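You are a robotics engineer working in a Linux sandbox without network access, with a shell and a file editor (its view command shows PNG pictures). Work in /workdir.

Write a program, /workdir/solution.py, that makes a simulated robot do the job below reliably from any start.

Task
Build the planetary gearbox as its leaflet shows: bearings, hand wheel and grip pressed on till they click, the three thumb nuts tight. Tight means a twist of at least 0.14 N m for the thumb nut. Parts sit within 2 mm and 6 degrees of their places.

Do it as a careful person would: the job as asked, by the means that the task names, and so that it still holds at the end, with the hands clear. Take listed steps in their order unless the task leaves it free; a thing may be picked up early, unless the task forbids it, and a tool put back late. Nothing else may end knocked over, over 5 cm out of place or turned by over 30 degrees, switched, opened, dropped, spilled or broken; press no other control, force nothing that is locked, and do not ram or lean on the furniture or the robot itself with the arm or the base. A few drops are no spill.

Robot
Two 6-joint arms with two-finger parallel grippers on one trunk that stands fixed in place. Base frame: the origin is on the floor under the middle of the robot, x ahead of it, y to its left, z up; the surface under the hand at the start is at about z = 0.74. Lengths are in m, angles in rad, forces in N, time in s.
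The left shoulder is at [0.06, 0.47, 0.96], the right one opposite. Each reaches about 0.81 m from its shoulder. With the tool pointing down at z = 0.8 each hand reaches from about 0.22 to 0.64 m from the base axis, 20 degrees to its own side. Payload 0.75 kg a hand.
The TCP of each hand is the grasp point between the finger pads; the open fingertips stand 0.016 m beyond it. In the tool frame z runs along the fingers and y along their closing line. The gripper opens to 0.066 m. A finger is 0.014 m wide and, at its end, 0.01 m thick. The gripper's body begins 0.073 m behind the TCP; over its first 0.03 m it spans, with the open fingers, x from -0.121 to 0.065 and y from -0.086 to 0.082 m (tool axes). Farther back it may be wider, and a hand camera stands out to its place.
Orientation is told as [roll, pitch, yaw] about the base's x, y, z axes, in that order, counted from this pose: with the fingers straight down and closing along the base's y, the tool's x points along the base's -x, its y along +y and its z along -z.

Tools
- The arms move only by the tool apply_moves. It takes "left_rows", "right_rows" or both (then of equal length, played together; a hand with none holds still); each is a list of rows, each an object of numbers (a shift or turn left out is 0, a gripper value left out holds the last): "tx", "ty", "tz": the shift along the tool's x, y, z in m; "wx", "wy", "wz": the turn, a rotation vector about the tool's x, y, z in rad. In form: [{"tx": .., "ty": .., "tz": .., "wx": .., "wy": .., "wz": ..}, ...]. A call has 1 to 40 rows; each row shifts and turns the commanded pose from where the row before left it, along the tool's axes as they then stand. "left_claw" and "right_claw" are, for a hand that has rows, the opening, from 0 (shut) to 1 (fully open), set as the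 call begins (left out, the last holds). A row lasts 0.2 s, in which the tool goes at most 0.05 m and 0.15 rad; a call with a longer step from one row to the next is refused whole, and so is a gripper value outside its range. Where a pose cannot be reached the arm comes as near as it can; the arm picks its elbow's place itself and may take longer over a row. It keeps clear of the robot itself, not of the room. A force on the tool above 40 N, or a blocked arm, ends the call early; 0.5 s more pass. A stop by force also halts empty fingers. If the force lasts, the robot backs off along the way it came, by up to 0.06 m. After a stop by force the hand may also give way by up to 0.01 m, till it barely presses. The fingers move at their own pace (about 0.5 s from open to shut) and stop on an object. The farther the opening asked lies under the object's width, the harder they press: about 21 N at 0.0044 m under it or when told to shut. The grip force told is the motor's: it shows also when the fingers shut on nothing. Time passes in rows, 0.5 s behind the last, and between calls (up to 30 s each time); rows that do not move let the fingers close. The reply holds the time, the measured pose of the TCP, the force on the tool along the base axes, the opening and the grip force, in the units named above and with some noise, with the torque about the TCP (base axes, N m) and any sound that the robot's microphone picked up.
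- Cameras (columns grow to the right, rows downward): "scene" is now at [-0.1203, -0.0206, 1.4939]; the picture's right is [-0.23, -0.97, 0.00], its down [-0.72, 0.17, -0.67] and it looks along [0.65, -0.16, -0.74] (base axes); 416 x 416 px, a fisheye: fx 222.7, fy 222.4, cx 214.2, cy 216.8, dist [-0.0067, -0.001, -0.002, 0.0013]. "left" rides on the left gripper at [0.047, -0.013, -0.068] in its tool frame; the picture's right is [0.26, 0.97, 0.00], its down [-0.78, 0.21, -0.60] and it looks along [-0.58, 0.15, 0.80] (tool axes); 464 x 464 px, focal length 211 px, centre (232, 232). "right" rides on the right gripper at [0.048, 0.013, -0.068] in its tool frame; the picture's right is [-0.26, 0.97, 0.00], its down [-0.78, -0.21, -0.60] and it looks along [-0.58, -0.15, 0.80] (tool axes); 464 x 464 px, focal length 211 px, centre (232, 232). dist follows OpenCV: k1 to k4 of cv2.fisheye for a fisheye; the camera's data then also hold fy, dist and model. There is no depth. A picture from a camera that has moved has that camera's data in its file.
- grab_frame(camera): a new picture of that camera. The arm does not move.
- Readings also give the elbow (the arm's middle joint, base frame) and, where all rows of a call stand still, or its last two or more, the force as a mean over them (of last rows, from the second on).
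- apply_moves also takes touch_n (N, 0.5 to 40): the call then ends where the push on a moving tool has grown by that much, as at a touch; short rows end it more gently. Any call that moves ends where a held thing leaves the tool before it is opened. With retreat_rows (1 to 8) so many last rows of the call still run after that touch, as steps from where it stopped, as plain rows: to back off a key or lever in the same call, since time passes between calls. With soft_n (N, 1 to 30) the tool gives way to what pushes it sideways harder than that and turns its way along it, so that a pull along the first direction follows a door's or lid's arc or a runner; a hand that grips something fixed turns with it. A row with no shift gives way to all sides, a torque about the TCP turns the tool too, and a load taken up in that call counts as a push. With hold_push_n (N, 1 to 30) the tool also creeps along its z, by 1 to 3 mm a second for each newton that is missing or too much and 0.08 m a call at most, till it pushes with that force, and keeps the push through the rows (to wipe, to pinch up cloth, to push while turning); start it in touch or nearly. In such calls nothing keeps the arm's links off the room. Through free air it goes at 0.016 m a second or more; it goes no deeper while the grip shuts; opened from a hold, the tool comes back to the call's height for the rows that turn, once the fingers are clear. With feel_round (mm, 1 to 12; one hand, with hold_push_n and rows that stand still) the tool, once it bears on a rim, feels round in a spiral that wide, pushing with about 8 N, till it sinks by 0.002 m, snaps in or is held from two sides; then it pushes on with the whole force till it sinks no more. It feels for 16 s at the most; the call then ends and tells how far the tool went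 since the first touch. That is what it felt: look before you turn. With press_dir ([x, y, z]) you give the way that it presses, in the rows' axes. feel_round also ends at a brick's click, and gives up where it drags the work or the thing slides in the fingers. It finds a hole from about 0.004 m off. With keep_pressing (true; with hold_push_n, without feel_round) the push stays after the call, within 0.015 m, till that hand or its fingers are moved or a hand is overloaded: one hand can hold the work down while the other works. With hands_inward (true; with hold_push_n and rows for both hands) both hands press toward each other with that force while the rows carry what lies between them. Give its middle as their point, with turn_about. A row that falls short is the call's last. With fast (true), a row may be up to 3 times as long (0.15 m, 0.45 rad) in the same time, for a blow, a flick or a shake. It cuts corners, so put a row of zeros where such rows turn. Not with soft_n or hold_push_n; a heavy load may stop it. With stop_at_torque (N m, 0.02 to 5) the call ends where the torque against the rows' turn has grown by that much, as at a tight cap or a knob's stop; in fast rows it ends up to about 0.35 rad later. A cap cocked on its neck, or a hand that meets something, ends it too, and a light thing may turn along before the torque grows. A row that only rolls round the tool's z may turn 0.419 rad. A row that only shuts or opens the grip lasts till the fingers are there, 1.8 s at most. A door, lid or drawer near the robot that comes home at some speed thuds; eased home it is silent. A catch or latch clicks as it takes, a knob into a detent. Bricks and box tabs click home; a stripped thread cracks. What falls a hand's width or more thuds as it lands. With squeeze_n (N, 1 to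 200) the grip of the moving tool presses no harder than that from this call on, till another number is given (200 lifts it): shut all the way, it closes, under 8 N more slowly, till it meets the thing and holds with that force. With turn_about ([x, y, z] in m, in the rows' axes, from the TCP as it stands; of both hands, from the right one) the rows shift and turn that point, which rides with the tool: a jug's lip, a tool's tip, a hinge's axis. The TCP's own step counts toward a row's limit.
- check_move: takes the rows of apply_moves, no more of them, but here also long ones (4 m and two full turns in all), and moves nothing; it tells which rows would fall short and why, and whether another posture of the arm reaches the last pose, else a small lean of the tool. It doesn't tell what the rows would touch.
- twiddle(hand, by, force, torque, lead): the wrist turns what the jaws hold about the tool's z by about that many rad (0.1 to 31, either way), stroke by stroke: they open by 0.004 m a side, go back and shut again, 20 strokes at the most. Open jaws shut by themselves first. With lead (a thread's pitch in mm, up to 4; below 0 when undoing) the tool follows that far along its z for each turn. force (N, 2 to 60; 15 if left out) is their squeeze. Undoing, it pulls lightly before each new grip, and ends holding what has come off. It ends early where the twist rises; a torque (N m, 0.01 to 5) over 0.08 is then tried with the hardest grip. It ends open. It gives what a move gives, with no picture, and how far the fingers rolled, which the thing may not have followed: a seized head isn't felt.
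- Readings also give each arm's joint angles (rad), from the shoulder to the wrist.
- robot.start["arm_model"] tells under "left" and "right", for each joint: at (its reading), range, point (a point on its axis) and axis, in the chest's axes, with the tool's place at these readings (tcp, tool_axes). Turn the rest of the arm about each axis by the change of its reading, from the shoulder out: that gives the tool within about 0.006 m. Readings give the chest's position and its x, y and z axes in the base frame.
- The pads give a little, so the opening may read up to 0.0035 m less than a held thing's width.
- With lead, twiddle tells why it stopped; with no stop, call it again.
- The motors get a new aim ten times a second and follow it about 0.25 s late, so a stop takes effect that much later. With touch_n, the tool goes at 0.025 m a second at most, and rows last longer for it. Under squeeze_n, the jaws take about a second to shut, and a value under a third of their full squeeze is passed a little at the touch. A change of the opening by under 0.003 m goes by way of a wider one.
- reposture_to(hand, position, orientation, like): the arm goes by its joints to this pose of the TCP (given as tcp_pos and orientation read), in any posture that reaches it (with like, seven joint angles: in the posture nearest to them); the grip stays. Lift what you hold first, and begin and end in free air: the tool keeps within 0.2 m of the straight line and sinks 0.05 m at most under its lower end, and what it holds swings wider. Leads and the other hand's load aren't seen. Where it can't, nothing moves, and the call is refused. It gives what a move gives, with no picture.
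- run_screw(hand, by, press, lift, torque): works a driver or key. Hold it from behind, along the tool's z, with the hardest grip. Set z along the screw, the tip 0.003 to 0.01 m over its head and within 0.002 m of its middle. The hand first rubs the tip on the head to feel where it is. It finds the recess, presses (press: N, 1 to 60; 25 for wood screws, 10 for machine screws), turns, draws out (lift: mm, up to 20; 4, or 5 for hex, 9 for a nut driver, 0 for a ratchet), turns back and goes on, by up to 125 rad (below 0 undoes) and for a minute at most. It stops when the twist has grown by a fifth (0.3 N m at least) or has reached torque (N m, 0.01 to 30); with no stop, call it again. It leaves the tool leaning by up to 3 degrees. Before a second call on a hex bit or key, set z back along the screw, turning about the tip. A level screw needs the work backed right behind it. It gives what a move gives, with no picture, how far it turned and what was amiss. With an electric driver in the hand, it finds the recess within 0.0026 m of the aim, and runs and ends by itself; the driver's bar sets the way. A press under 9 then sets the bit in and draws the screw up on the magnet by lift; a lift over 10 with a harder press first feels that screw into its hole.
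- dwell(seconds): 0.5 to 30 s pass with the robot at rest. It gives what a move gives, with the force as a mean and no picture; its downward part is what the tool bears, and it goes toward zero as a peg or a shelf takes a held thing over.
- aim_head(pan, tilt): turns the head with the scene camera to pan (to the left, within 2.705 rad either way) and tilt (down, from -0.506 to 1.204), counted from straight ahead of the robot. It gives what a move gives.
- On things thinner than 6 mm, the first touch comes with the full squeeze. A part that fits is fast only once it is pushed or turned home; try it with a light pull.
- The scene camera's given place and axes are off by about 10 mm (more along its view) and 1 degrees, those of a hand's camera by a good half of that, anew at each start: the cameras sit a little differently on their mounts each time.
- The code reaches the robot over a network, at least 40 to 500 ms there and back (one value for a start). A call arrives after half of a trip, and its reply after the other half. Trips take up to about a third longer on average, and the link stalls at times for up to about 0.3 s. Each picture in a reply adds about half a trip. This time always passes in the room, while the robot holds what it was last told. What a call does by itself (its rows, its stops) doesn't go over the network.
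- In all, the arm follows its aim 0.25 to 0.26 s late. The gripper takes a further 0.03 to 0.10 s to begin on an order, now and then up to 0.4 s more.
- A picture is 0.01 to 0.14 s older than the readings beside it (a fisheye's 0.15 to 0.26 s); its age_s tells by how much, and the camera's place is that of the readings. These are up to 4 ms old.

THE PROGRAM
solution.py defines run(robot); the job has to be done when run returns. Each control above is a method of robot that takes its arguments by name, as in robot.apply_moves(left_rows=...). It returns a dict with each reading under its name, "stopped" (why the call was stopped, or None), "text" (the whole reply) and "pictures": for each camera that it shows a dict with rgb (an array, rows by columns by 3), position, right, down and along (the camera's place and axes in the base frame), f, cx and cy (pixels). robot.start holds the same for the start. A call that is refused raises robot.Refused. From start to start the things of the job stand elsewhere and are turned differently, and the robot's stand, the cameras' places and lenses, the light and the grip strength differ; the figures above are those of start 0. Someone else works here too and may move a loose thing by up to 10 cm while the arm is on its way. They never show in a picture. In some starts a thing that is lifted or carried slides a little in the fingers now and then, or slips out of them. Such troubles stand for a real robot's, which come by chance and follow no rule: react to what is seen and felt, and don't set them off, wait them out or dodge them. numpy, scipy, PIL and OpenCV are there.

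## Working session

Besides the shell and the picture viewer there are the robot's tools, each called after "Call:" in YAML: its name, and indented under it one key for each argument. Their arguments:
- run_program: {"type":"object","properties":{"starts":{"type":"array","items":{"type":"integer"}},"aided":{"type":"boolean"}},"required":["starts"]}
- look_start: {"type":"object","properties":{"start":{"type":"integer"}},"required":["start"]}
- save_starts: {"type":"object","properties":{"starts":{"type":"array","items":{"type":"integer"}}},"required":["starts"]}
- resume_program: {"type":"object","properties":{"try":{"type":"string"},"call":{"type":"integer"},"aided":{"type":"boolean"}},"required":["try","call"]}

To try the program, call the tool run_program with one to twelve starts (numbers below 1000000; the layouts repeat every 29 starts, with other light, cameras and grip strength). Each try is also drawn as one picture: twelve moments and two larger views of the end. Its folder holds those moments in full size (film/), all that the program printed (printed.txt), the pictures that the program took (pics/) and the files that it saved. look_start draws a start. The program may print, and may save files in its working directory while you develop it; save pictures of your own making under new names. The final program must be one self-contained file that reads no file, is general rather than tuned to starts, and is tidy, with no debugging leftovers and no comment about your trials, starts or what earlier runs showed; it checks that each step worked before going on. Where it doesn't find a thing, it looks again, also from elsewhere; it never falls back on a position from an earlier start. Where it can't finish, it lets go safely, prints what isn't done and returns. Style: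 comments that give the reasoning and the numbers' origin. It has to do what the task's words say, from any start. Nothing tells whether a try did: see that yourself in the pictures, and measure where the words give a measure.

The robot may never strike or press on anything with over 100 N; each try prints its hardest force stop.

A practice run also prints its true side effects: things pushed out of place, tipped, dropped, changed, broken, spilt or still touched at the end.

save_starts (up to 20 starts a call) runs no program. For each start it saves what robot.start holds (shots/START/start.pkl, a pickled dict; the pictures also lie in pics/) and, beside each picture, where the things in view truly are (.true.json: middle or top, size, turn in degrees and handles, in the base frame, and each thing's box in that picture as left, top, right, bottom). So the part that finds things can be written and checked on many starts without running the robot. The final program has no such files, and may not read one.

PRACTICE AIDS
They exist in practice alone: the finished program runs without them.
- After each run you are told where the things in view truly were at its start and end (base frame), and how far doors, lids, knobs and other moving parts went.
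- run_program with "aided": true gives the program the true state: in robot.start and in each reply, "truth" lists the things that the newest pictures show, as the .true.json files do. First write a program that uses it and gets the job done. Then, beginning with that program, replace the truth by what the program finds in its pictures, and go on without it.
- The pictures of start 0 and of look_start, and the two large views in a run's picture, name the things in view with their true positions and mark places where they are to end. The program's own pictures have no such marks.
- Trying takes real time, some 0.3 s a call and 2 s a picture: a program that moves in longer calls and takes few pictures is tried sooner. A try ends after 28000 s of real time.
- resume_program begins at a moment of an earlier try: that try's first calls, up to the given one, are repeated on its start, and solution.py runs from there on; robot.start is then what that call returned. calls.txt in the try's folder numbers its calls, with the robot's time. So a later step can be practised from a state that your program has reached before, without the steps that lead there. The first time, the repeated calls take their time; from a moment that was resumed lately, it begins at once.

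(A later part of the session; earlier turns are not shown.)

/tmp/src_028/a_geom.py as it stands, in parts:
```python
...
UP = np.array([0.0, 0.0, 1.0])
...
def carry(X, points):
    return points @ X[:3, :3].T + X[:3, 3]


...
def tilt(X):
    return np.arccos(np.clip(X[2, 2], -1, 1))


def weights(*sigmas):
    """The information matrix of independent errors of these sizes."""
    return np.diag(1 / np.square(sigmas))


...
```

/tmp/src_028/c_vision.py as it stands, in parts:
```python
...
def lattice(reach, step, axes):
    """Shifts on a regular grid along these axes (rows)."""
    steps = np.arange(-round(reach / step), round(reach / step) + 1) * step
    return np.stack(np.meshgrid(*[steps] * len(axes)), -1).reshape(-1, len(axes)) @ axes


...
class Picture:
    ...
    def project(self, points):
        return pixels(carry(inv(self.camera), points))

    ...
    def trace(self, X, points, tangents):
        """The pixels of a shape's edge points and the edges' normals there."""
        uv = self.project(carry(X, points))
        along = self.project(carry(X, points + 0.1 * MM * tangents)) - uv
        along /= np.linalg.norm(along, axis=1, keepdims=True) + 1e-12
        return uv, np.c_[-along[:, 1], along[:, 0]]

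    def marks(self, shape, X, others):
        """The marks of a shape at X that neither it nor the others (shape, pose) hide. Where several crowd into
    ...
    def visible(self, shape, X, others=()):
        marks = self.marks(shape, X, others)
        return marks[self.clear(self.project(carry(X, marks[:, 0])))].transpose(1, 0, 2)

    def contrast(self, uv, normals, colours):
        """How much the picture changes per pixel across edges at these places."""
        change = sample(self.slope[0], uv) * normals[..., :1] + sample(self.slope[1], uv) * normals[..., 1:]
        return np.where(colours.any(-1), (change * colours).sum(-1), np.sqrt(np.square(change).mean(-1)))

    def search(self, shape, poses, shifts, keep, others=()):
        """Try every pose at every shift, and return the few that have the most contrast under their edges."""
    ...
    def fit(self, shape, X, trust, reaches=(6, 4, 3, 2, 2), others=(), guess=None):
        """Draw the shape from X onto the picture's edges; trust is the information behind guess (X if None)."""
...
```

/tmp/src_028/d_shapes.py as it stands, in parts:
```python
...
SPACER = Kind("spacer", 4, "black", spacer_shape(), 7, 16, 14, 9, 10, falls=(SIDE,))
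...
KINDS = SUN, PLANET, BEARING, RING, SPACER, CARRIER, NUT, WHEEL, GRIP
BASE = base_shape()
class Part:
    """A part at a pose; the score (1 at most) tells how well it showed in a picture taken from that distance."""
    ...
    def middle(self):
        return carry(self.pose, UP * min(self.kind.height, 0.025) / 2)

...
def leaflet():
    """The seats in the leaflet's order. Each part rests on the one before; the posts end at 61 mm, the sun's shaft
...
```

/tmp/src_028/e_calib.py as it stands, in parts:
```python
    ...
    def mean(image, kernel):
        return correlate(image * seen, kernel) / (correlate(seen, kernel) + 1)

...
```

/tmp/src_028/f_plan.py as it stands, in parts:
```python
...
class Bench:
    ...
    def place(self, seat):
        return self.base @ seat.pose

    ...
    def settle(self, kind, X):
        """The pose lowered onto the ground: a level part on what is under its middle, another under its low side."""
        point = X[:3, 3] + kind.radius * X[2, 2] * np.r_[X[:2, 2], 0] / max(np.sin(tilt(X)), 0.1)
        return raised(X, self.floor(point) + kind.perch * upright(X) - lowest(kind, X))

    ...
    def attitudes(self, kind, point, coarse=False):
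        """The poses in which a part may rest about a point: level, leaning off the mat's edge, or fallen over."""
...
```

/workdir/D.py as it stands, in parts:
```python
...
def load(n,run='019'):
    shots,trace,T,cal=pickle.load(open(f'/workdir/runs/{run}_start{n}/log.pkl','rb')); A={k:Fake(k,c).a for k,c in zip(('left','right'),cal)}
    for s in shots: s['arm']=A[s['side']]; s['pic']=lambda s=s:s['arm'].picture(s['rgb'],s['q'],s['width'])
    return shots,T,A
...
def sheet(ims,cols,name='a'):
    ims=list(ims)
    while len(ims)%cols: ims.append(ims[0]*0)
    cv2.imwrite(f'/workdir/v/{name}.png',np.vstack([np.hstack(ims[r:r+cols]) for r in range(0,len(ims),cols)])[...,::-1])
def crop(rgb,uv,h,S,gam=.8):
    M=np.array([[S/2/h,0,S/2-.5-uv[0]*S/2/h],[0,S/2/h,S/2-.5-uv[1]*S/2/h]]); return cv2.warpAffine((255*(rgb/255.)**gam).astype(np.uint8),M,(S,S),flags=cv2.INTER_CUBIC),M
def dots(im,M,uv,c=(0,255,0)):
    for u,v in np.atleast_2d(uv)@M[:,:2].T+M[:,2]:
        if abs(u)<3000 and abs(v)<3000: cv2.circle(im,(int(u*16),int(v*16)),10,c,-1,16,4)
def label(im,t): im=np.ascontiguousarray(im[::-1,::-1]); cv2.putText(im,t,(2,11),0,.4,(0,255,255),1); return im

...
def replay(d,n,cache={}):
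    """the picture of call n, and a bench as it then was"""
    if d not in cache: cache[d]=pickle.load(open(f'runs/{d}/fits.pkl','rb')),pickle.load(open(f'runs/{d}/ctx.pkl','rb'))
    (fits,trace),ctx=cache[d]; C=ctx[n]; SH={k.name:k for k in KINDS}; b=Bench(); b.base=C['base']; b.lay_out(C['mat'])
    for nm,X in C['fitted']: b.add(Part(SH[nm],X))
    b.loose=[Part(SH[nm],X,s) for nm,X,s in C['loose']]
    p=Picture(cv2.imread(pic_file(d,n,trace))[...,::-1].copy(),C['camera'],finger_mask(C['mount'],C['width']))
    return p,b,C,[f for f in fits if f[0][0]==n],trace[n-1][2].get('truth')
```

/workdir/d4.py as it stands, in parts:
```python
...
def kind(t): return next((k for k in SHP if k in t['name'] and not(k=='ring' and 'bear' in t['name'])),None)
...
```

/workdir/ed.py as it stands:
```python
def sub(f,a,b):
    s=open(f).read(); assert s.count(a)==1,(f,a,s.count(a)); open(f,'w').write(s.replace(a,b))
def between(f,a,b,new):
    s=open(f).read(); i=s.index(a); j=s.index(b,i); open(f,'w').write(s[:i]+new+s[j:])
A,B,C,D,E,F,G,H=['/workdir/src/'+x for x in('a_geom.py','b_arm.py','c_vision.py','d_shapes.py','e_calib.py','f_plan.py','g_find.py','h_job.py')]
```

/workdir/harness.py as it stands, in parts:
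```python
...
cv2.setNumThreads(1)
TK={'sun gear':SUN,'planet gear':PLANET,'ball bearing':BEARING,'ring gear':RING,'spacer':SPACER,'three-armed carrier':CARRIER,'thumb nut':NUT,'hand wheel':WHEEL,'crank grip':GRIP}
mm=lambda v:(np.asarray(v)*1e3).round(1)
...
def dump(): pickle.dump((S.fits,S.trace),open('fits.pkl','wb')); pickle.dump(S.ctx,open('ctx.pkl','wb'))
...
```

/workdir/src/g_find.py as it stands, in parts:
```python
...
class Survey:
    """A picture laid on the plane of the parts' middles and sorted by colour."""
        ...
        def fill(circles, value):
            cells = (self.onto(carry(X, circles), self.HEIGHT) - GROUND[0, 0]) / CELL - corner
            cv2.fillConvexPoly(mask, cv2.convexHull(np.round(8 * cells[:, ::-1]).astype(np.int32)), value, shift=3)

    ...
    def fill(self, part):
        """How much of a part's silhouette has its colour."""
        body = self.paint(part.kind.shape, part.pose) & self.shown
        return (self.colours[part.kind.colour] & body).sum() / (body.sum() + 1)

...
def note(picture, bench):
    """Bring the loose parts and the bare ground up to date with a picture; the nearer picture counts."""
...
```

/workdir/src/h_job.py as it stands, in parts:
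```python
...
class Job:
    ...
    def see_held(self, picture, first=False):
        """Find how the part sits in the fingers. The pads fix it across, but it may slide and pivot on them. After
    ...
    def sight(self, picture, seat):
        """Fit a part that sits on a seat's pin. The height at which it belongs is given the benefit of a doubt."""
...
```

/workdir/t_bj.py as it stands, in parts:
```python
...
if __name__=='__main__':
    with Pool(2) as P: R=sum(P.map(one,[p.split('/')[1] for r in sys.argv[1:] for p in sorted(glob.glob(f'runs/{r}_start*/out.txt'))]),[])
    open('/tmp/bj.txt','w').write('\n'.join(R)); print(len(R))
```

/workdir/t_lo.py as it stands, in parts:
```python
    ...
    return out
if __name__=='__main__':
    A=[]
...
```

View /workdir/v/a.png

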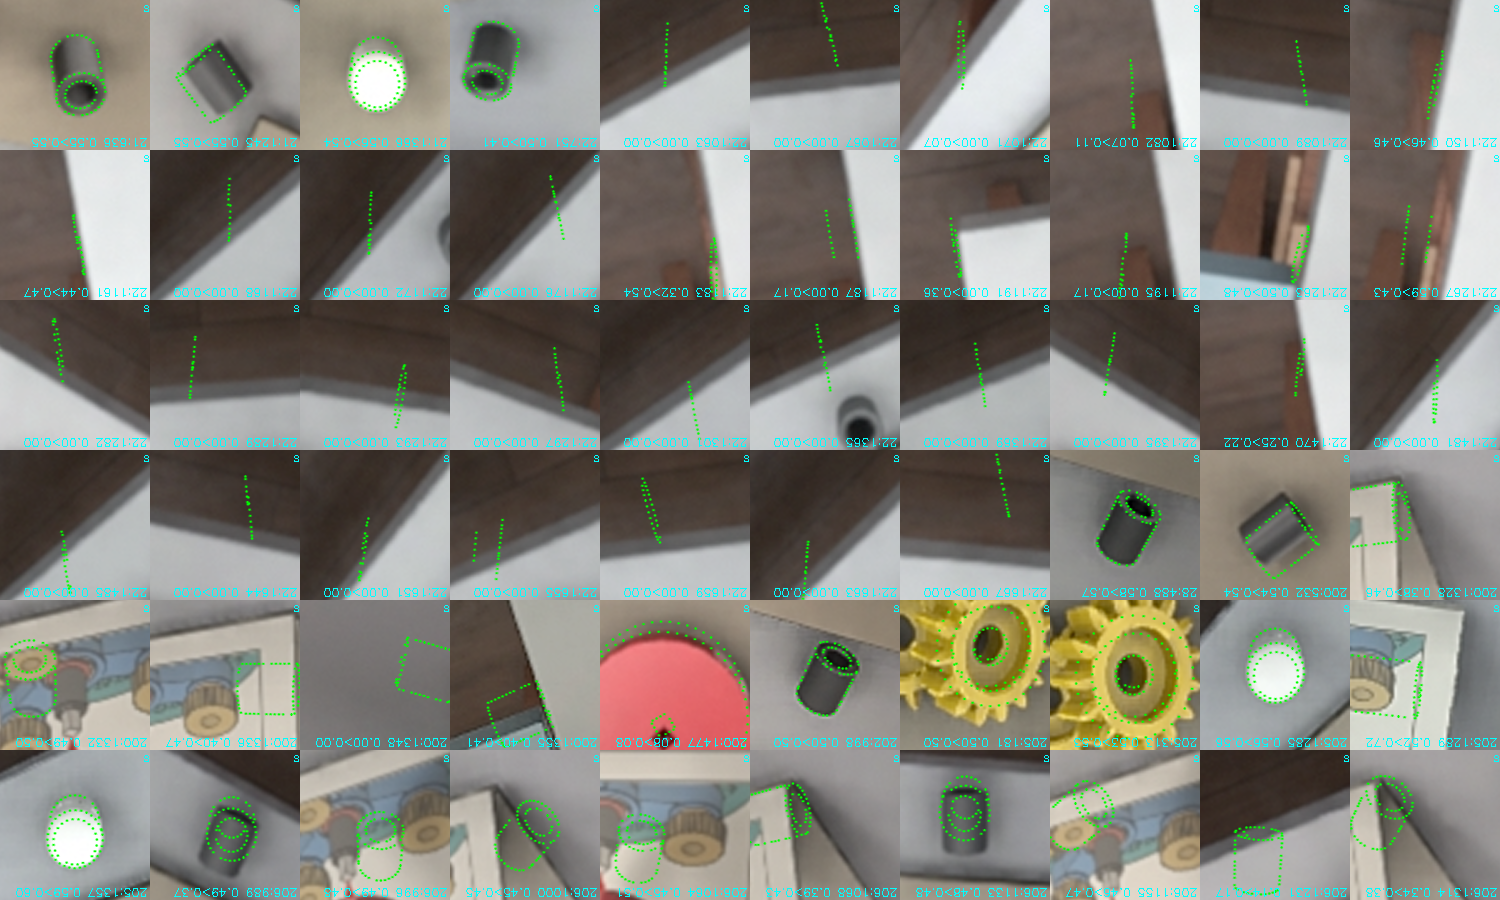

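```bash
cd /workdir && grep -n "def spacer_shape" -A12 src/d_shapes.py; sed -n '/^class Shape/,/^class /p' src/c_vision.py | head -75; cat > t_ly.py <<'EOF'
from D import *
import sys
ims=[]
for a in sys.argv[1:]:
    d,n=a.split(':'); n=int(n); d=('028' if int(d)>199 else '025')+'_start'+d; p,b,C,F,T=replay(d,n); f=[f for f in F if f[1]=='locate'][0]; note(p,b); kind=SPACER
    m=Part(kind,f[4]).middle; part=min([q for q in b.loose if q.kind is kind],key=lambda q:np.linalg.norm(q.middle-m)); poses=b.attitudes(kind,part.middle); print(a,part.middle.round(3),round(part.score,2),'tilt',round(tilt(part.pose),2))
    for low,high in((-1,.01),(1,3)):
        fits=[]
        for X in p.search(kind.shape,[X for X in poses if low<tilt(X)<=high],lattice(.013,.001,LEVEL),12):
            g=p.fit(kind.shape,b.settle(kind,X),weights(.01,.01,.1,.003,.003,.002),(4,3,2,2)); fits.append(g)
        print('  ',[('%.0f/%.2f'%(g.support,g.share)) for g in fits]); g=max(fits,key=lambda g:g.support)
        uv=p.project(carry(g.pose,p.visible(kind.shape,g.pose)[0])); im,M=crop(p.rgb,p.project(part.middle),28,230); dots(im,M,uv); ims.append(label(im,'%s %.0f/%.2f n%d'%(a,g.support,g.share,len(uv))))
sheet(ims,6)
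EOF
python3 t_ly.py 206:989 206:1133 206:1747 21:1245 200:532 208:1004
```

```text
68:def spacer_shape():
69-    """The black spacer is darker than whatever lies beside it."""
70-    shape = Shape()
71-    shape.limb(7, 0.5, 15.5, 12, colour=BRIGHT)
72-    for z in (0, 16):
73-        shape.circle(7, z, 32)
74-        shape.circle(4.5, z, 22)
75-    shape.solid(7, 0, 16, 4.5)
76-    return shape
77-
78-
79-def carrier_shape():
80-    shape = Shape()
class Shape:
    """Edge points of a thing, with upright solid or hollow cylinders that stand for its bulk. Built in mm.

    An edge may name a mix of red, green and blue that rises across it: outward for a circle that is seen from above,
    inward for one seen from below."""

    def __init__(self):
        self.marks = np.zeros((0, 3, 3))  # for each edge point: its place, its tangent and its colour
        self.limbs, self.solids = [], []

    def add(self, points, tangents, colour):
        self.marks = np.vstack([self.marks, np.stack(np.broadcast_arrays(points * MM, tangents, colour), 1)])

    def outline(self, corners, n, colour=ANY):
        for a, b in zip(np.array(corners), np.array(corners)[1:]):
            self.add(a + np.outer((np.arange(n) + 0.5) / n, b - a), (b - a) / np.linalg.norm(b - a), colour)

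    def circle(self, radius, z, n, at=(0, 0), colour=ANY):
        angle = np.arange(n) * 2 * np.pi / n
        self.add(np.c_[polar(radius, angle) + at, np.full(n, z)], np.c_[polar(1, angle + np.pi / 2), np.zeros(n)],
                 colour)

    def limb(self, radius, low, high, n, at=(0, 0), colour=ANY):
        """The two lines along which a cylinder's side turns away from the eye."""
        heights = low + (high - low) * (np.arange(n) + 0.5) / n
        self.limbs.append((np.array(at) * MM, radius * MM, heights * MM, colour))

    def solid(self, radius, low, high, bore=0, at=(0, 0)):
        self.solids.append(np.array([*at, low, high, radius, bore]) * MM)

    def tube(self, radius, bore, high, n, at=(0, 0), low=0):
        for z in (low, high):
            self.circle(radius, z, n, at)
            if bore:
                self.circle(bore, z, max(12, int(n * bore / radius)), at)
        self.limb(radius, low + 0.5, high - 0.5, int(high - low) // 2, at)
        self.solid(radius, low, high, bore, at)

    def join(self, other, X, edges):
        """Take in the bulk, and perhaps the edge points, of another shape that stands upright at X."""
        for x, y, low, high, radius, bore in other.solids:
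            x, y, z = carry(X, np.array([x, y, 0]))
            self.solids.append(np.array([x, y, low + z, high + z, radius, bore]))
        if edges:
            self.add(carry(X, other.marks[:, 0]) / MM, other.marks[:, 1] @ X[:3, :3].T, other.marks[:, 2])

    def distance(self, points):
        """How far points are from the bulk; below zero inside."""
        x, y, low, high, radius, bore = np.array(self.solids).T
        out, z = np.hypot(points[..., :1] - x, points[..., 1:2] - y), points[..., 2:]
        return np.maximum(np.maximum(out - radius, np.where(bore > 0, bore - out, -1)),
                          np.maximum(z - high, low - z)).min(-1)

    def edges(self, eye):
        marks = [self.marks]
        for at, radius, heights, colour in self.limbs:
            spread = np.arccos(min(1.0, radius / np.linalg.norm(eye[:2] - at)))
            for side in (-1, 1):
                foot = np.r_[at + polar(radius, heading(eye[:2] - at) + side * spread), 0]
                marks.append(np.stack(np.broadcast_arrays(foot + np.outer(heights, UP), -side * UP, colour), 1))
        return np.vstack(marks)

    def hides(self, points, eye):
        """Which points' rays to the eye pass through a solid (shrunk by 0.1 mm, to spare its own edges)."""
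        if not self.solids:
            return np.zeros(len(points), bool)
        x, y, low, high, radius, bore = np.array(self.solids).T
        ray = (eye - points)[:, :, None] + 1e-9
        ends = (low + 0.1 * MM - points[:, 2:]) / ray[:, 2], (high - 0.1 * MM - points[:, 2:]) / ray[:, 2]
        enter, leave = np.clip(np.minimum(*ends), 0, 1), np.clip(np.maximum(*ends), 0, 1)
        x, y = points[:, :1] - x, points[:, 1:2] - y
        closest = np.clip(-(x * ray[:, 0] + y * ray[:, 1]) / (ray[:, 0] ** 2 + ray[:, 1] ** 2), enter, leave)
        first, least, last = (np.hypot(x + t * ray[:, 0], y + t * ray[:, 1]) for t in (enter, closest, leave))
        return ((leave > enter) & (least < radius - 0.05 * MM) & (np.maximum(first, last) > bore + 0.05 * MM)).any(1)

206:989 [ 0.25 -0.3   0.75] 0.54 tilt 0.0
   ['2/0.37', '-0/0.32', '-6/0.23', '-1/0.35', '-4/0.26', '-1/0.37', '-0/0.33', '-5/0.25', '-0/0.32', '-4/0.29', '-2/0.30', '-6/0.24']
   ['-0/0.29', '1/0.31', '0/0.32', '5/0.38', '3/0.34', '1/0.30', '6/0.52', '4/0.49', '4/0.46', '1/0.33', '-1/0.33', '-1/0.31']
206:1133 [ 0.26 -0.29  0.75] 0.91 tilt 0.0
   ['8/0.48', '0/0.36', '7/0.47', '-2/0.33', '-2/0.31', '-2/0.35', '-10/0.18', '-4/0.30', '-5/0.28', '-7/0.25', '-6/0.23', '-1/0.33']
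   ['1/0.32', '3/0.36', '2/0.34', '3/0.37', '2/0.36', '2/0.34', '1/0.35', '7/0.57', '-2/0.28', '4/0.41', '-1/0.29', '7/0.59']
206:1747 [ 0.26 -0.29  0.75] 0.62 tilt 1.57
   ['-3/0.28', '-4/0.26', '-1/0.34', '-3/0.32', '-3/0.30', '-4/0.29', '-4/0.28', '-5/0.25', '-7/0.24', '-6/0.27', '-5/0.27', '-2/0.29']
   ['9/0.49', '7/0.46', '10/0.50', '9/0.49', '6/0.46', '6/0.50', '3/0.40', '6/0.51', '4/0.46', '5/0.43', '1/0.38', '3/0.42']
21:1245 [ 0.38 -0.21  0.75] 0.92 tilt 1.57
   ['-4/0.30', '0/0.35', '-1/0.32', '1/0.36', '1/0.36', '2/0.36', '-4/0.31', '-4/0.31', '1/0.38', '-6/0.22', '-6/0.22', '-7/0.26']
   ['6/0.47', '6/0.49', '8/0.55', '-2/0.31', '-0/0.35', '8/0.53', '-3/0.30', '8/0.52', '-3/0.27', '-2/0.32', '-3/0.29', '-2/0.30']
200:532 [0.54 0.28 0.76] 0.89 tilt 0.0
   ['-2/0.30', '-3/0.30', '-4/0.28', '-3/0.33', '-5/0.24', '-2/0.32', '-3/0.35', '-2/0.35', '0/0.38', '2/0.46', '-1/0.37', '-2/0.34']
   ['9/0.54', '7/0.55', '3/0.42', '5/0.48', '1/0.35', '9/0.56', '7/0.51', '7/0.53', '2/0.41', '6/0.53', '2/0.44', '1/0.39']
208:1004 [ 0.53 -0.35  0.75] 0.9 tilt 0.72
   ['-1/0.37', '2/0.45', '-2/0.34', '0/0.35', '-4/0.29', '-7/0.26', '1/0.44', '-3/0.33', '-7/0.21', '-3/0.32', '-7/0.25', '-4/0.31']
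   ['2/0.47', '2/0.47', '8/0.62', '8/0.60', '2/0.47', '1/0.43', '8/0.64', '3/0.48', '8/0.61', '2/0.46', '8/0.64', '7/0.58']
```

View /workdir/v/a.png

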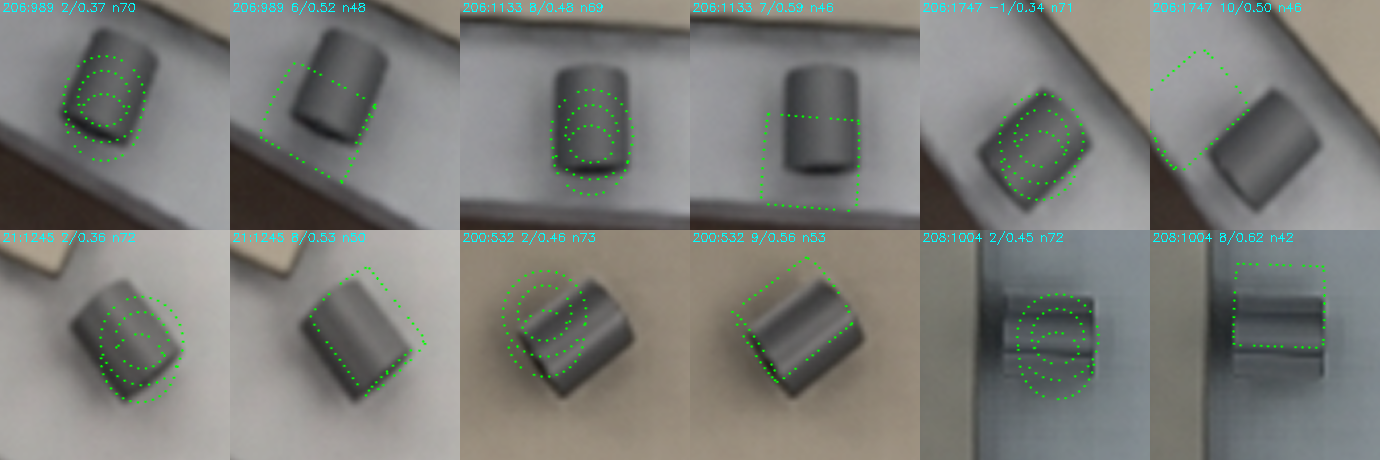

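```bash
cd /workdir && sed -n '/def contrast/,/def search/p' src/c_vision.py; sed -n '/    def marks/,/def contrast/p' src/c_vision.py | head -40; grep -n "limb(" src/*.py; cat > t_sg.py <<'EOF'
from D import *
import sys,collections
SH={k.name:k for k in KINDS}; R=collections.defaultdict(list)
for d in('028_start200','028_start203','028_start204','028_start209','025_start21'):
    fits,tr=pickle.load(open(f'runs/{d}/fits.pkl','rb'))
    for f in [f for f in fits if f[3]=='spacer' and f[1] in('locate','loose','sight','held') and f[5]>.6][::3]:
        p,b,C,F,T=replay(d,f[0][0]); X=f[4]; pts,tg,col=p.visible(SPACER.shape,X); k=np.abs(tg[:,2])>.9
        if not k.any(): continue
        uv,nm=p.trace(X,pts[k],tg[k]); out=np.sign(((uv-p.project(carry(X,pts[k]*[0,0,1])))*nm).sum(1))
        R[f[1],int(np.degrees(tilt(X))/60)].append((out.mean(),np.median(p.contrast(uv,nm,col[k])),f[5]))
for k,v in R.items(): print(k,len(v),np.mean(v,0).round(2),np.round([x[1] for x in v][:10]))
EOF
python3 t_sg.py
```

```text
    def contrast(self, uv, normals, colours):
        """How much the picture changes per pixel across edges at these places."""
        change = sample(self.slope[0], uv) * normals[..., :1] + sample(self.slope[1], uv) * normals[..., 1:]
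        return np.where(colours.any(-1), (change * colours).sum(-1), np.sqrt(np.square(change).mean(-1)))

    def search(self, shape, poses, shifts, keep, others=()):
    def marks(self, shape, X, others):
        """The marks of a shape at X that neither it nor the others (shape, pose) hide. Where several crowd into
        two pixels, as on a circle seen edge on, one stands for them all."""
        eye = self.camera[:3, 3]
        marks = shape.edges(carry(inv(X), eye))
        for other, Y in ((shape, X), *others):
            marks = marks[~other.hides(carry(inv(Y) @ X, marks[:, 0]), carry(inv(Y), eye))]
        cells = np.round(self.project(carry(X, marks[:, 0])) / 2) @ [1, SIZE]
        return marks[np.unique(cells, return_index=True)[1]]

    def visible(self, shape, X, others=()):
        marks = self.marks(shape, X, others)
        return marks[self.clear(self.project(carry(X, marks[:, 0])))].transpose(1, 0, 2)

    def contrast(self, uv, normals, colours):
src/c_vision.py:45:    def limb(self, radius, low, high, n, at=(0, 0), colour=ANY):
src/c_vision.py:58:        self.limb(radius, low + 0.5, high - 0.5, int(high - low) // 2, at)
src/d_shapes.py:19:        shape.limb(3.95, 15, 59, 14, post)
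src/d_shapes.py:30:    shape.limb(3.95, 16, 59, 14)
src/d_shapes.py:71:    shape.limb(7, 0.5, 15.5, 12, colour=BRIGHT)
src/d_shapes.py:111:    shape.limb(3.9, 14, 21, 6, CRANK, RED)
('locate', 0) 13 [ -1.   -11.71   0.79] [-15. -10. -14. -18. -12. -15.  -4.  -2. -12. -17.]
('held', 1) 1 [ -1.   -13.29   0.75] [-13.]
('loose', 0) 13 [ -1.   -14.07   0.7 ] [ -9.  -5. -17. -11.  -6. -23. -18. -18. -14. -16.]
('sight', 0) 8 [ -1.   -18.73   0.69] [ -6. -31. -21. -28.  -6. -11. -31. -17.]
('held', 0) 1 [ -1.   -24.16   0.62] [-24.]
```

```bash
cd /workdir && python3 - <<'EOF'
from ed import *
sub(C,'foot + np.outer(heights, UP), -side * UP, colour)','foot + np.outer(heights, UP), side * UP, colour)')
EOF
cat > t_sg.py <<'EOF'
from D import *
import sys,collections
from multiprocessing import Pool
SH={k.name:k for k in KINDS}
def one(d):
    cv2.setNumThreads(1); R=collections.defaultdict(list); fits,tr=pickle.load(open(f'runs/{d}/fits.pkl','rb'))
    for f in [f for f in fits if f[1] in('locate','loose','sight','held','base') and f[5]>.6][::4]:
        try: p,b,C,F,T=replay(d,f[0][0])
        except KeyError: continue
        X=f[4]; shape=BASE if f[3]=='base' else SH[f[3]].shape; pts,tg,col=p.visible(shape,X)
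        if not len(pts): continue
        uv,nm=p.trace(X,pts,tg); c=p.contrast(uv,nm,col); g=collections.defaultdict(list)
        for q,t,k,v in zip(pts,tg,col,c):
            if k.any(): g[f[3],'limb' if abs(t[2])>.9 else 'z%.0f'%(q[2]*1e3),'r%.0f'%(np.hypot(*q[:2])*1e3) if f[3] not in('base','carrier','hand wheel') else '',tuple(k.round(1).tolist()),'up' if tilt(X)<1 else 'down'].append(v)
        for k,v in g.items(): R[k].append(np.median(v))
    return dict(R)
if __name__=='__main__':
    R=collections.defaultdict(list)
    with Pool(2) as P:
        for r in P.map(one,['028_start%d'%k for k in(200,202,203,204,207,209)]):
            for k,v in r.items(): R[k]+=v
    for k,v in sorted(R.items()):
        if len(v)>3: print(*k,len(v),'med %.0f pos %.2f'%(np.median(v),np.mean(np.array(v)>0)))
EOF
python3 t_sg.py; python3 t_ly.py 206:989 206:1133 206:1747 21:1245 200:532 208:1004 | cut -c1-90
```

```text
ball bearing z7 r6 (0.7, -0.7, 0.0) up 66 med 14 pos 1.00
ball bearing z7 r9 (-0.7, 0.7, -0.0) up 66 med 15 pos 1.00
hand wheel limb  (0.7, -0.7, 0.0) up 16 med 6 pos 1.00
hand wheel z0  (-0.7, 0.7, -0.0) up 16 med 12 pos 1.00
hand wheel z10  (-0.7, 0.7, -0.0) up 16 med 17 pos 1.00
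hand wheel z10  (0.7, -0.7, 0.0) up 16 med 14 pos 1.00
hand wheel z22  (0.7, -0.7, 0.0) up 16 med 13 pos 1.00
spacer limb r7 (0.3, 0.3, 0.3) up 31 med 15 pos 1.00
206:989 [ 0.25 -0.3   0.75] 0.54 tilt 0.0
   ['2/0.37', '-0/0.32', '-5/0.27', '3/0.38', '-2/0.31', '-1/0.37', '-5/0.25', '-2/0.32', 
   ['30/0.95', '28/0.91', '29/0.93', '30/0.95', '28/0.89', '29/0.93', '29/0.95', '27/0.89'
206:1133 [ 0.26 -0.29  0.75] 0.91 tilt 0.0
   ['11/0.54', '6/0.46', '0/0.36', '2/0.39', '-3/0.29', '-2/0.30', '-2/0.28', '3/0.37', '-
   ['30/0.91', '30/0.90', '31/0.92', '32/0.93', '29/0.90', '29/0.91', '30/0.93', '31/0.93'
206:1747 [ 0.26 -0.29  0.75] 0.62 tilt 1.57
   ['-1/0.32', '-3/0.27', '-7/0.21', '-2/0.31', '-2/0.31', '-1/0.34', '-8/0.23', '1/0.39',
   ['21/0.80', '23/0.84', '25/0.90', '22/0.82', '22/0.82', '22/0.82', '15/0.67', '13/0.59'
21:1245 [ 0.38 -0.21  0.75] 0.92 tilt 1.57
   ['-1/0.30', '-5/0.27', '1/0.36', '1/0.36', '-7/0.20', '0/0.38', '-5/0.27', '-8/0.23', '
   ['25/0.83', '22/0.80', '25/0.83', '25/0.85', '23/0.82', '26/0.85', '-2/0.27', '-3/0.26'
200:532 [0.54 0.28 0.76] 0.89 tilt 0.0
   ['-2/0.31', '2/0.39', '-3/0.32', '-3/0.28', '1/0.41', '-1/0.37', '2/0.45', '-2/0.34', '
   ['18/0.74', '16/0.67', '17/0.76', '16/0.69', '20/0.76', '19/0.73', '13/0.63', '13/0.63'
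208:1004 [ 0.53 -0.35  0.75] 0.9 tilt 0.72
   ['-0/0.38', '2/0.45', '-2/0.35', '-0/0.34', '-3/0.31', '-6/0.25', '2/0.45', '-1/0.36', 
   ['13/0.78', '14/0.80', '14/0.81', '15/0.83', '12/0.83', '12/0.81', '12/0.81', '6/0.59',
```

View /workdir/v/a.png

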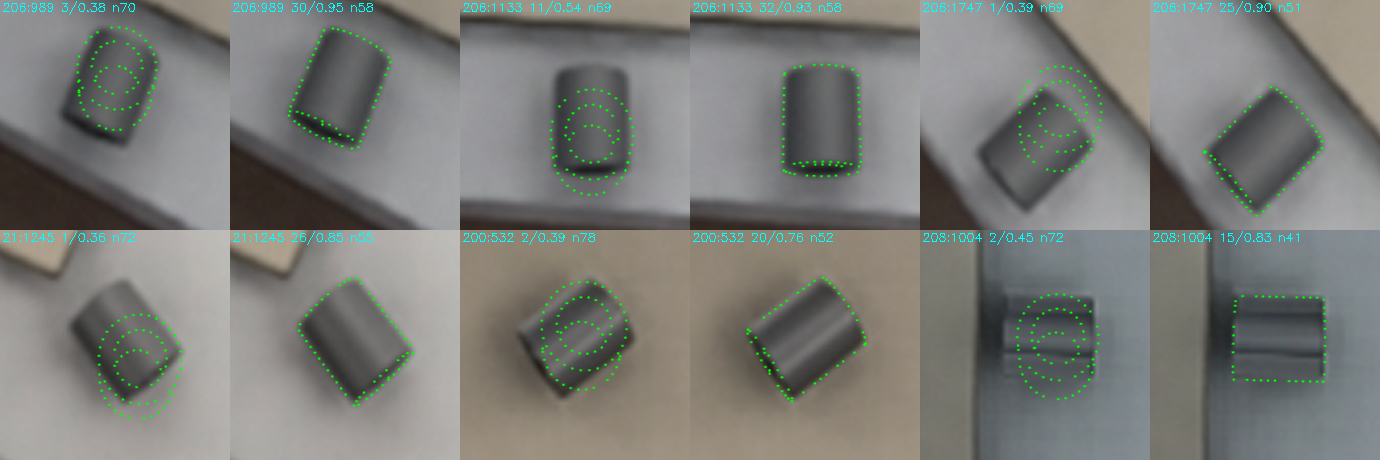

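```bash
cd /workdir && cat > t_sp.py <<'EOF'
"""spacer fits replayed: held, on its post, bare post"""
from D import *
import sys,collections
from multiprocessing import Pool
def one(d):
    cv2.setNumThreads(1); fits,tr=pickle.load(open(f'runs/{d}/fits.pkl','rb')); ctx=pickle.load(open(f'runs/{d}/ctx.pkl','rb')); out=[]; seats=leaflet(); last={}; prev=None
    for f in fits:
        n=f[0][0]
        if n not in ctx: continue
        if f[1]=='sight' and not ctx[n]['held']: last[len(ctx[n]['fitted'])]=f
        if f[1]=='held' and f[3]=='spacer':
            first=prev!=f[3] or n-pn>12
            if first or n%3==0:
                p,b,C,F,T=replay(d,n); j=Job.__new__(Job); j.bench=b; j.arm=type('A',(),dict(tool=C['tool'],width=C['width']))(); j.held=Part(SPACER,C['held'][1],.5)
                try: g=j.see_held(p,True); e=gap(g.pose,f[4]); out.append(('held',g.share,f[5],np.linalg.norm(e[3:])*1e3,np.degrees(np.hypot(*e[:2])),d[9:]+':%d'%n))
                except Mishap: out.append(('held',0,f[5],0,0,d[9:]+':%d'%n))
        if f[1]=='held': prev,pn=f[3],n
    for k,f in last.items():
        if k+1 not in last: continue
        for y,s in((1,k),(0,k+1)):
            if seats[s].kind is SPACER:
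                p,b,C,F,T=replay(d,f[0][0]); b.base=[g for g in F if g[1]=='base'][-1][4]
                if not y: b.add(seats[k])
                j=Job.__new__(Job); j.bench=b; j.held=None; g=j.sight(p,seats[s]); out.append((('on' if y else 'bare')+'TS'[s<12],g.share,f[5],(g.pose-b.place(seats[s]))[2,3]*1e3,Survey(p,b).fill(Part(SPACER,g.pose)),d[9:]+':%d'%f[0][0]))
    return out
if __name__=='__main__':
    with Pool(2) as P: R=sum(P.map(one,[p.split('/')[1] for r in sys.argv[1:] for p in sorted(glob.glob(f'runs/{r}_start*/out.txt'))]),[])
    pickle.dump(R,open('/tmp/sp.pkl','wb'))
    for k in sorted({r[0] for r in R}):
        v=sorted([r for r in R if r[0]==k],key=lambda r:r[1],reverse='bare' in k); A=np.array([r[1:5] for r in v],float); print(k,len(v),'med',np.median(A,0).round(2),'p5',np.percentile(A,5,0).round(2),'p95',np.percentile(A,95,0).round(2)); print('   ',[(r[5],*np.round(r[1:5],2).tolist()) for r in v[:4]])
EOF
timeout 560 python3 t_sp.py 025 028
```

```text
bareS 72 med [0.46 0.65 1.75 0.05] p5 [0.36 0.57 0.55 0.  ] p95 [ 0.58  1.   34.25  0.22]
    [('210:636', 0.79, 0.59, 1.24, 0.17), ('27:517', 0.75, 0.63, 38.71, 0.04), ('26:488', 0.59, 0.65, 22.83, 0.0), ('202:474', 0.58, 0.57, 0.14, 0.05)]
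bareT 21 med [0.45 0.89 2.28 0.09] p5 [0.37 0.82 1.17 0.02] p95 [0.53 0.94 4.47 0.23]
    [('205:1157', 0.54, 0.91, 1.42, 0.07), ('211:903', 0.53, 0.87, 1.17, 0.05), ('200:1132', 0.53, 0.88, 2.13, 0.02), ('203:899', 0.52, 0.91, 2.4, 0.11)]
held 254 med [0.68 0.64 0.47 0.43] p5 [0.54 0.54 0.07 0.1 ] p95 [0.78 0.75 2.88 1.61]
    [('206:1938', 0.46, 0.58, 1.75, 0.13), ('22:867', 0.46, 0.55, 9.24, 0.95), ('211:465', 0.49, 0.55, 0.77, 0.05), ('211:461', 0.49, 0.49, 0.63, 0.34)]
onS 72 med [0.71 0.62 0.15 0.54] p5 [ 0.58  0.56 -2.14  0.37] p95 [0.82 0.73 1.59 0.67]
    [('211:487', 0.54, 0.44, -1.98, 0.52), ('22:904', 0.56, 0.66, 0.79, 0.52), ('201:582', 0.57, 0.6, -1.18, 0.47), ('26:547', 0.58, 0.63, 0.86, 0.44)]
onT 21 med [0.74 0.63 0.61 0.67] p5 [ 0.65  0.56 -1.36  0.62] p95 [0.79 0.71 1.6  0.73]
    [('211:1000', 0.57, 0.51, -0.02, 0.66), ('20:1047', 0.65, 0.59, 0.03, 0.7), ('200:1473', 0.67, 0.62, 1.28, 0.67), ('206:2115', 0.67, 0.56, -1.36, 0.62)]
```

```bash
cd /workdir && cat > t_sv.py <<'EOF'
from D import *
R=sorted([r for r in pickle.load(open('/tmp/sp.pkl','rb')) if r[0]=='held'],key=lambda r:-r[3]); ims=[]; seen=set()
for r in R:
    d,n=r[5].split(':'); n=int(n)
    if (d,n//30) in seen: continue
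    seen.add((d,n//30)); d=('028' if int(d)>199 else '025')+'_start'+d; p,b,C,F,T=replay(d,n); f=[f for f in F if f[1]=='held'][0]
    j=Job.__new__(Job); j.bench=b; j.arm=type('A',(),dict(tool=C['tool'],width=C['width']))(); j.held=Part(SPACER,C['held'][1],.5); g=j.see_held(p,True)
    for X,t in((f[4],'old %.2f'%f[5]),(g.pose,'new %.2f d%.1f'%(g.share,r[3]))):
        uv=p.project(carry(X,p.marks(SPACER.shape,X,())[:,0])); im,M=crop(np.uint8(255*(p.rgb/255)**.6),p.project(Part(SPACER,f[4]).middle),48,240); dots(im,M,uv); ims.append(label(im,r[5]+' '+t))
    if len(ims)>=18: break
sheet(ims,6)
EOF
python3 t_sv.py
```

```text
(no output)
```

View /workdir/v/a.png

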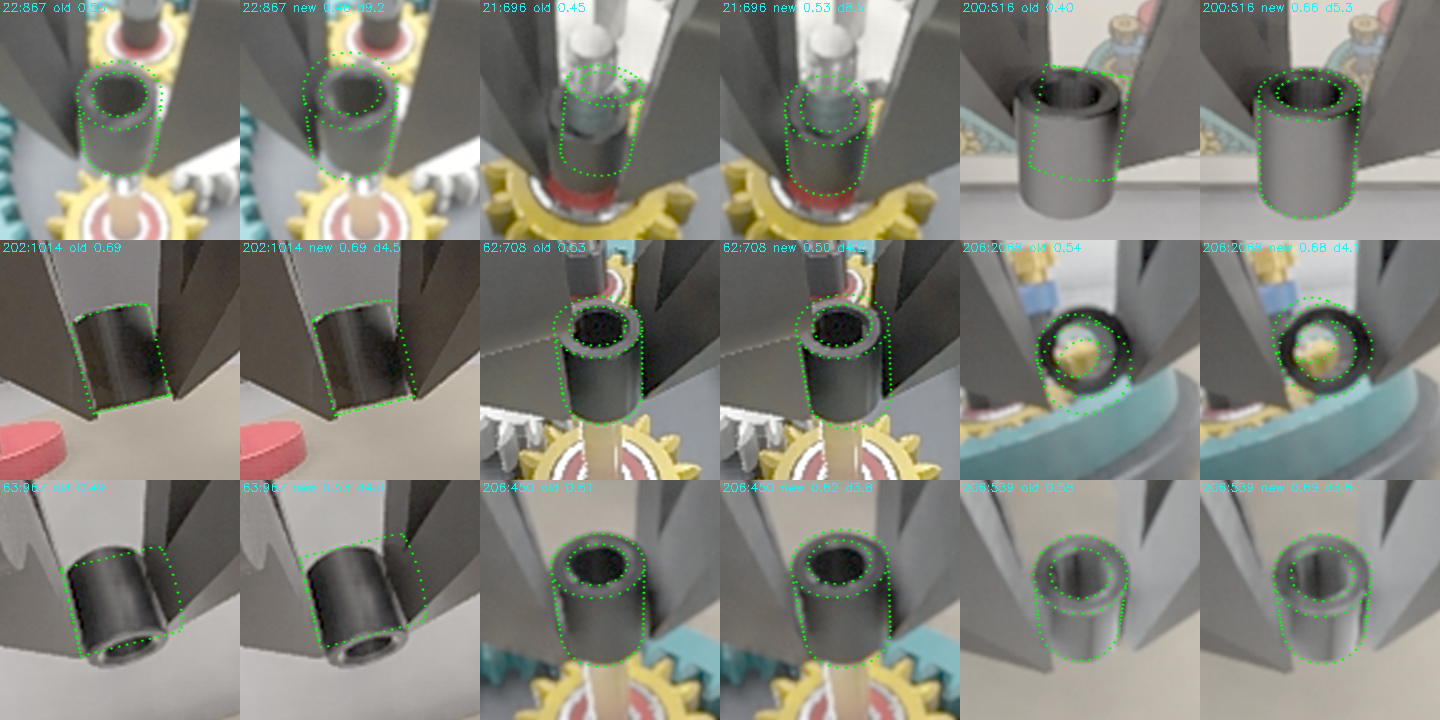

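```bash
cd /workdir && wc -l src/*.py && cat mk.sh && awk 'length>120' src/*.py | head && diff -rq src /tmp/src_028
```

```text
   155 src/a_geom.py
   277 src/b_arm.py
   261 src/c_vision.py
   199 src/d_shapes.py
   122 src/e_calib.py
   318 src/f_plan.py
   213 src/g_find.py
   695 src/h_job.py
  2240 total
#!/bin/sh
# final.py = the self-contained program
cd /workdir; cat src/*.py > final.py; python3 -m pyflakes final.py 2>&1 | head; python3 -c "import final"; wc -l final.py
Files src/c_vision.py and /tmp/src_028/c_vision.py differ
Files src/g_find.py and /tmp/src_028/g_find.py differ
Files src/h_job.py and /tmp/src_028/h_job.py differ
```

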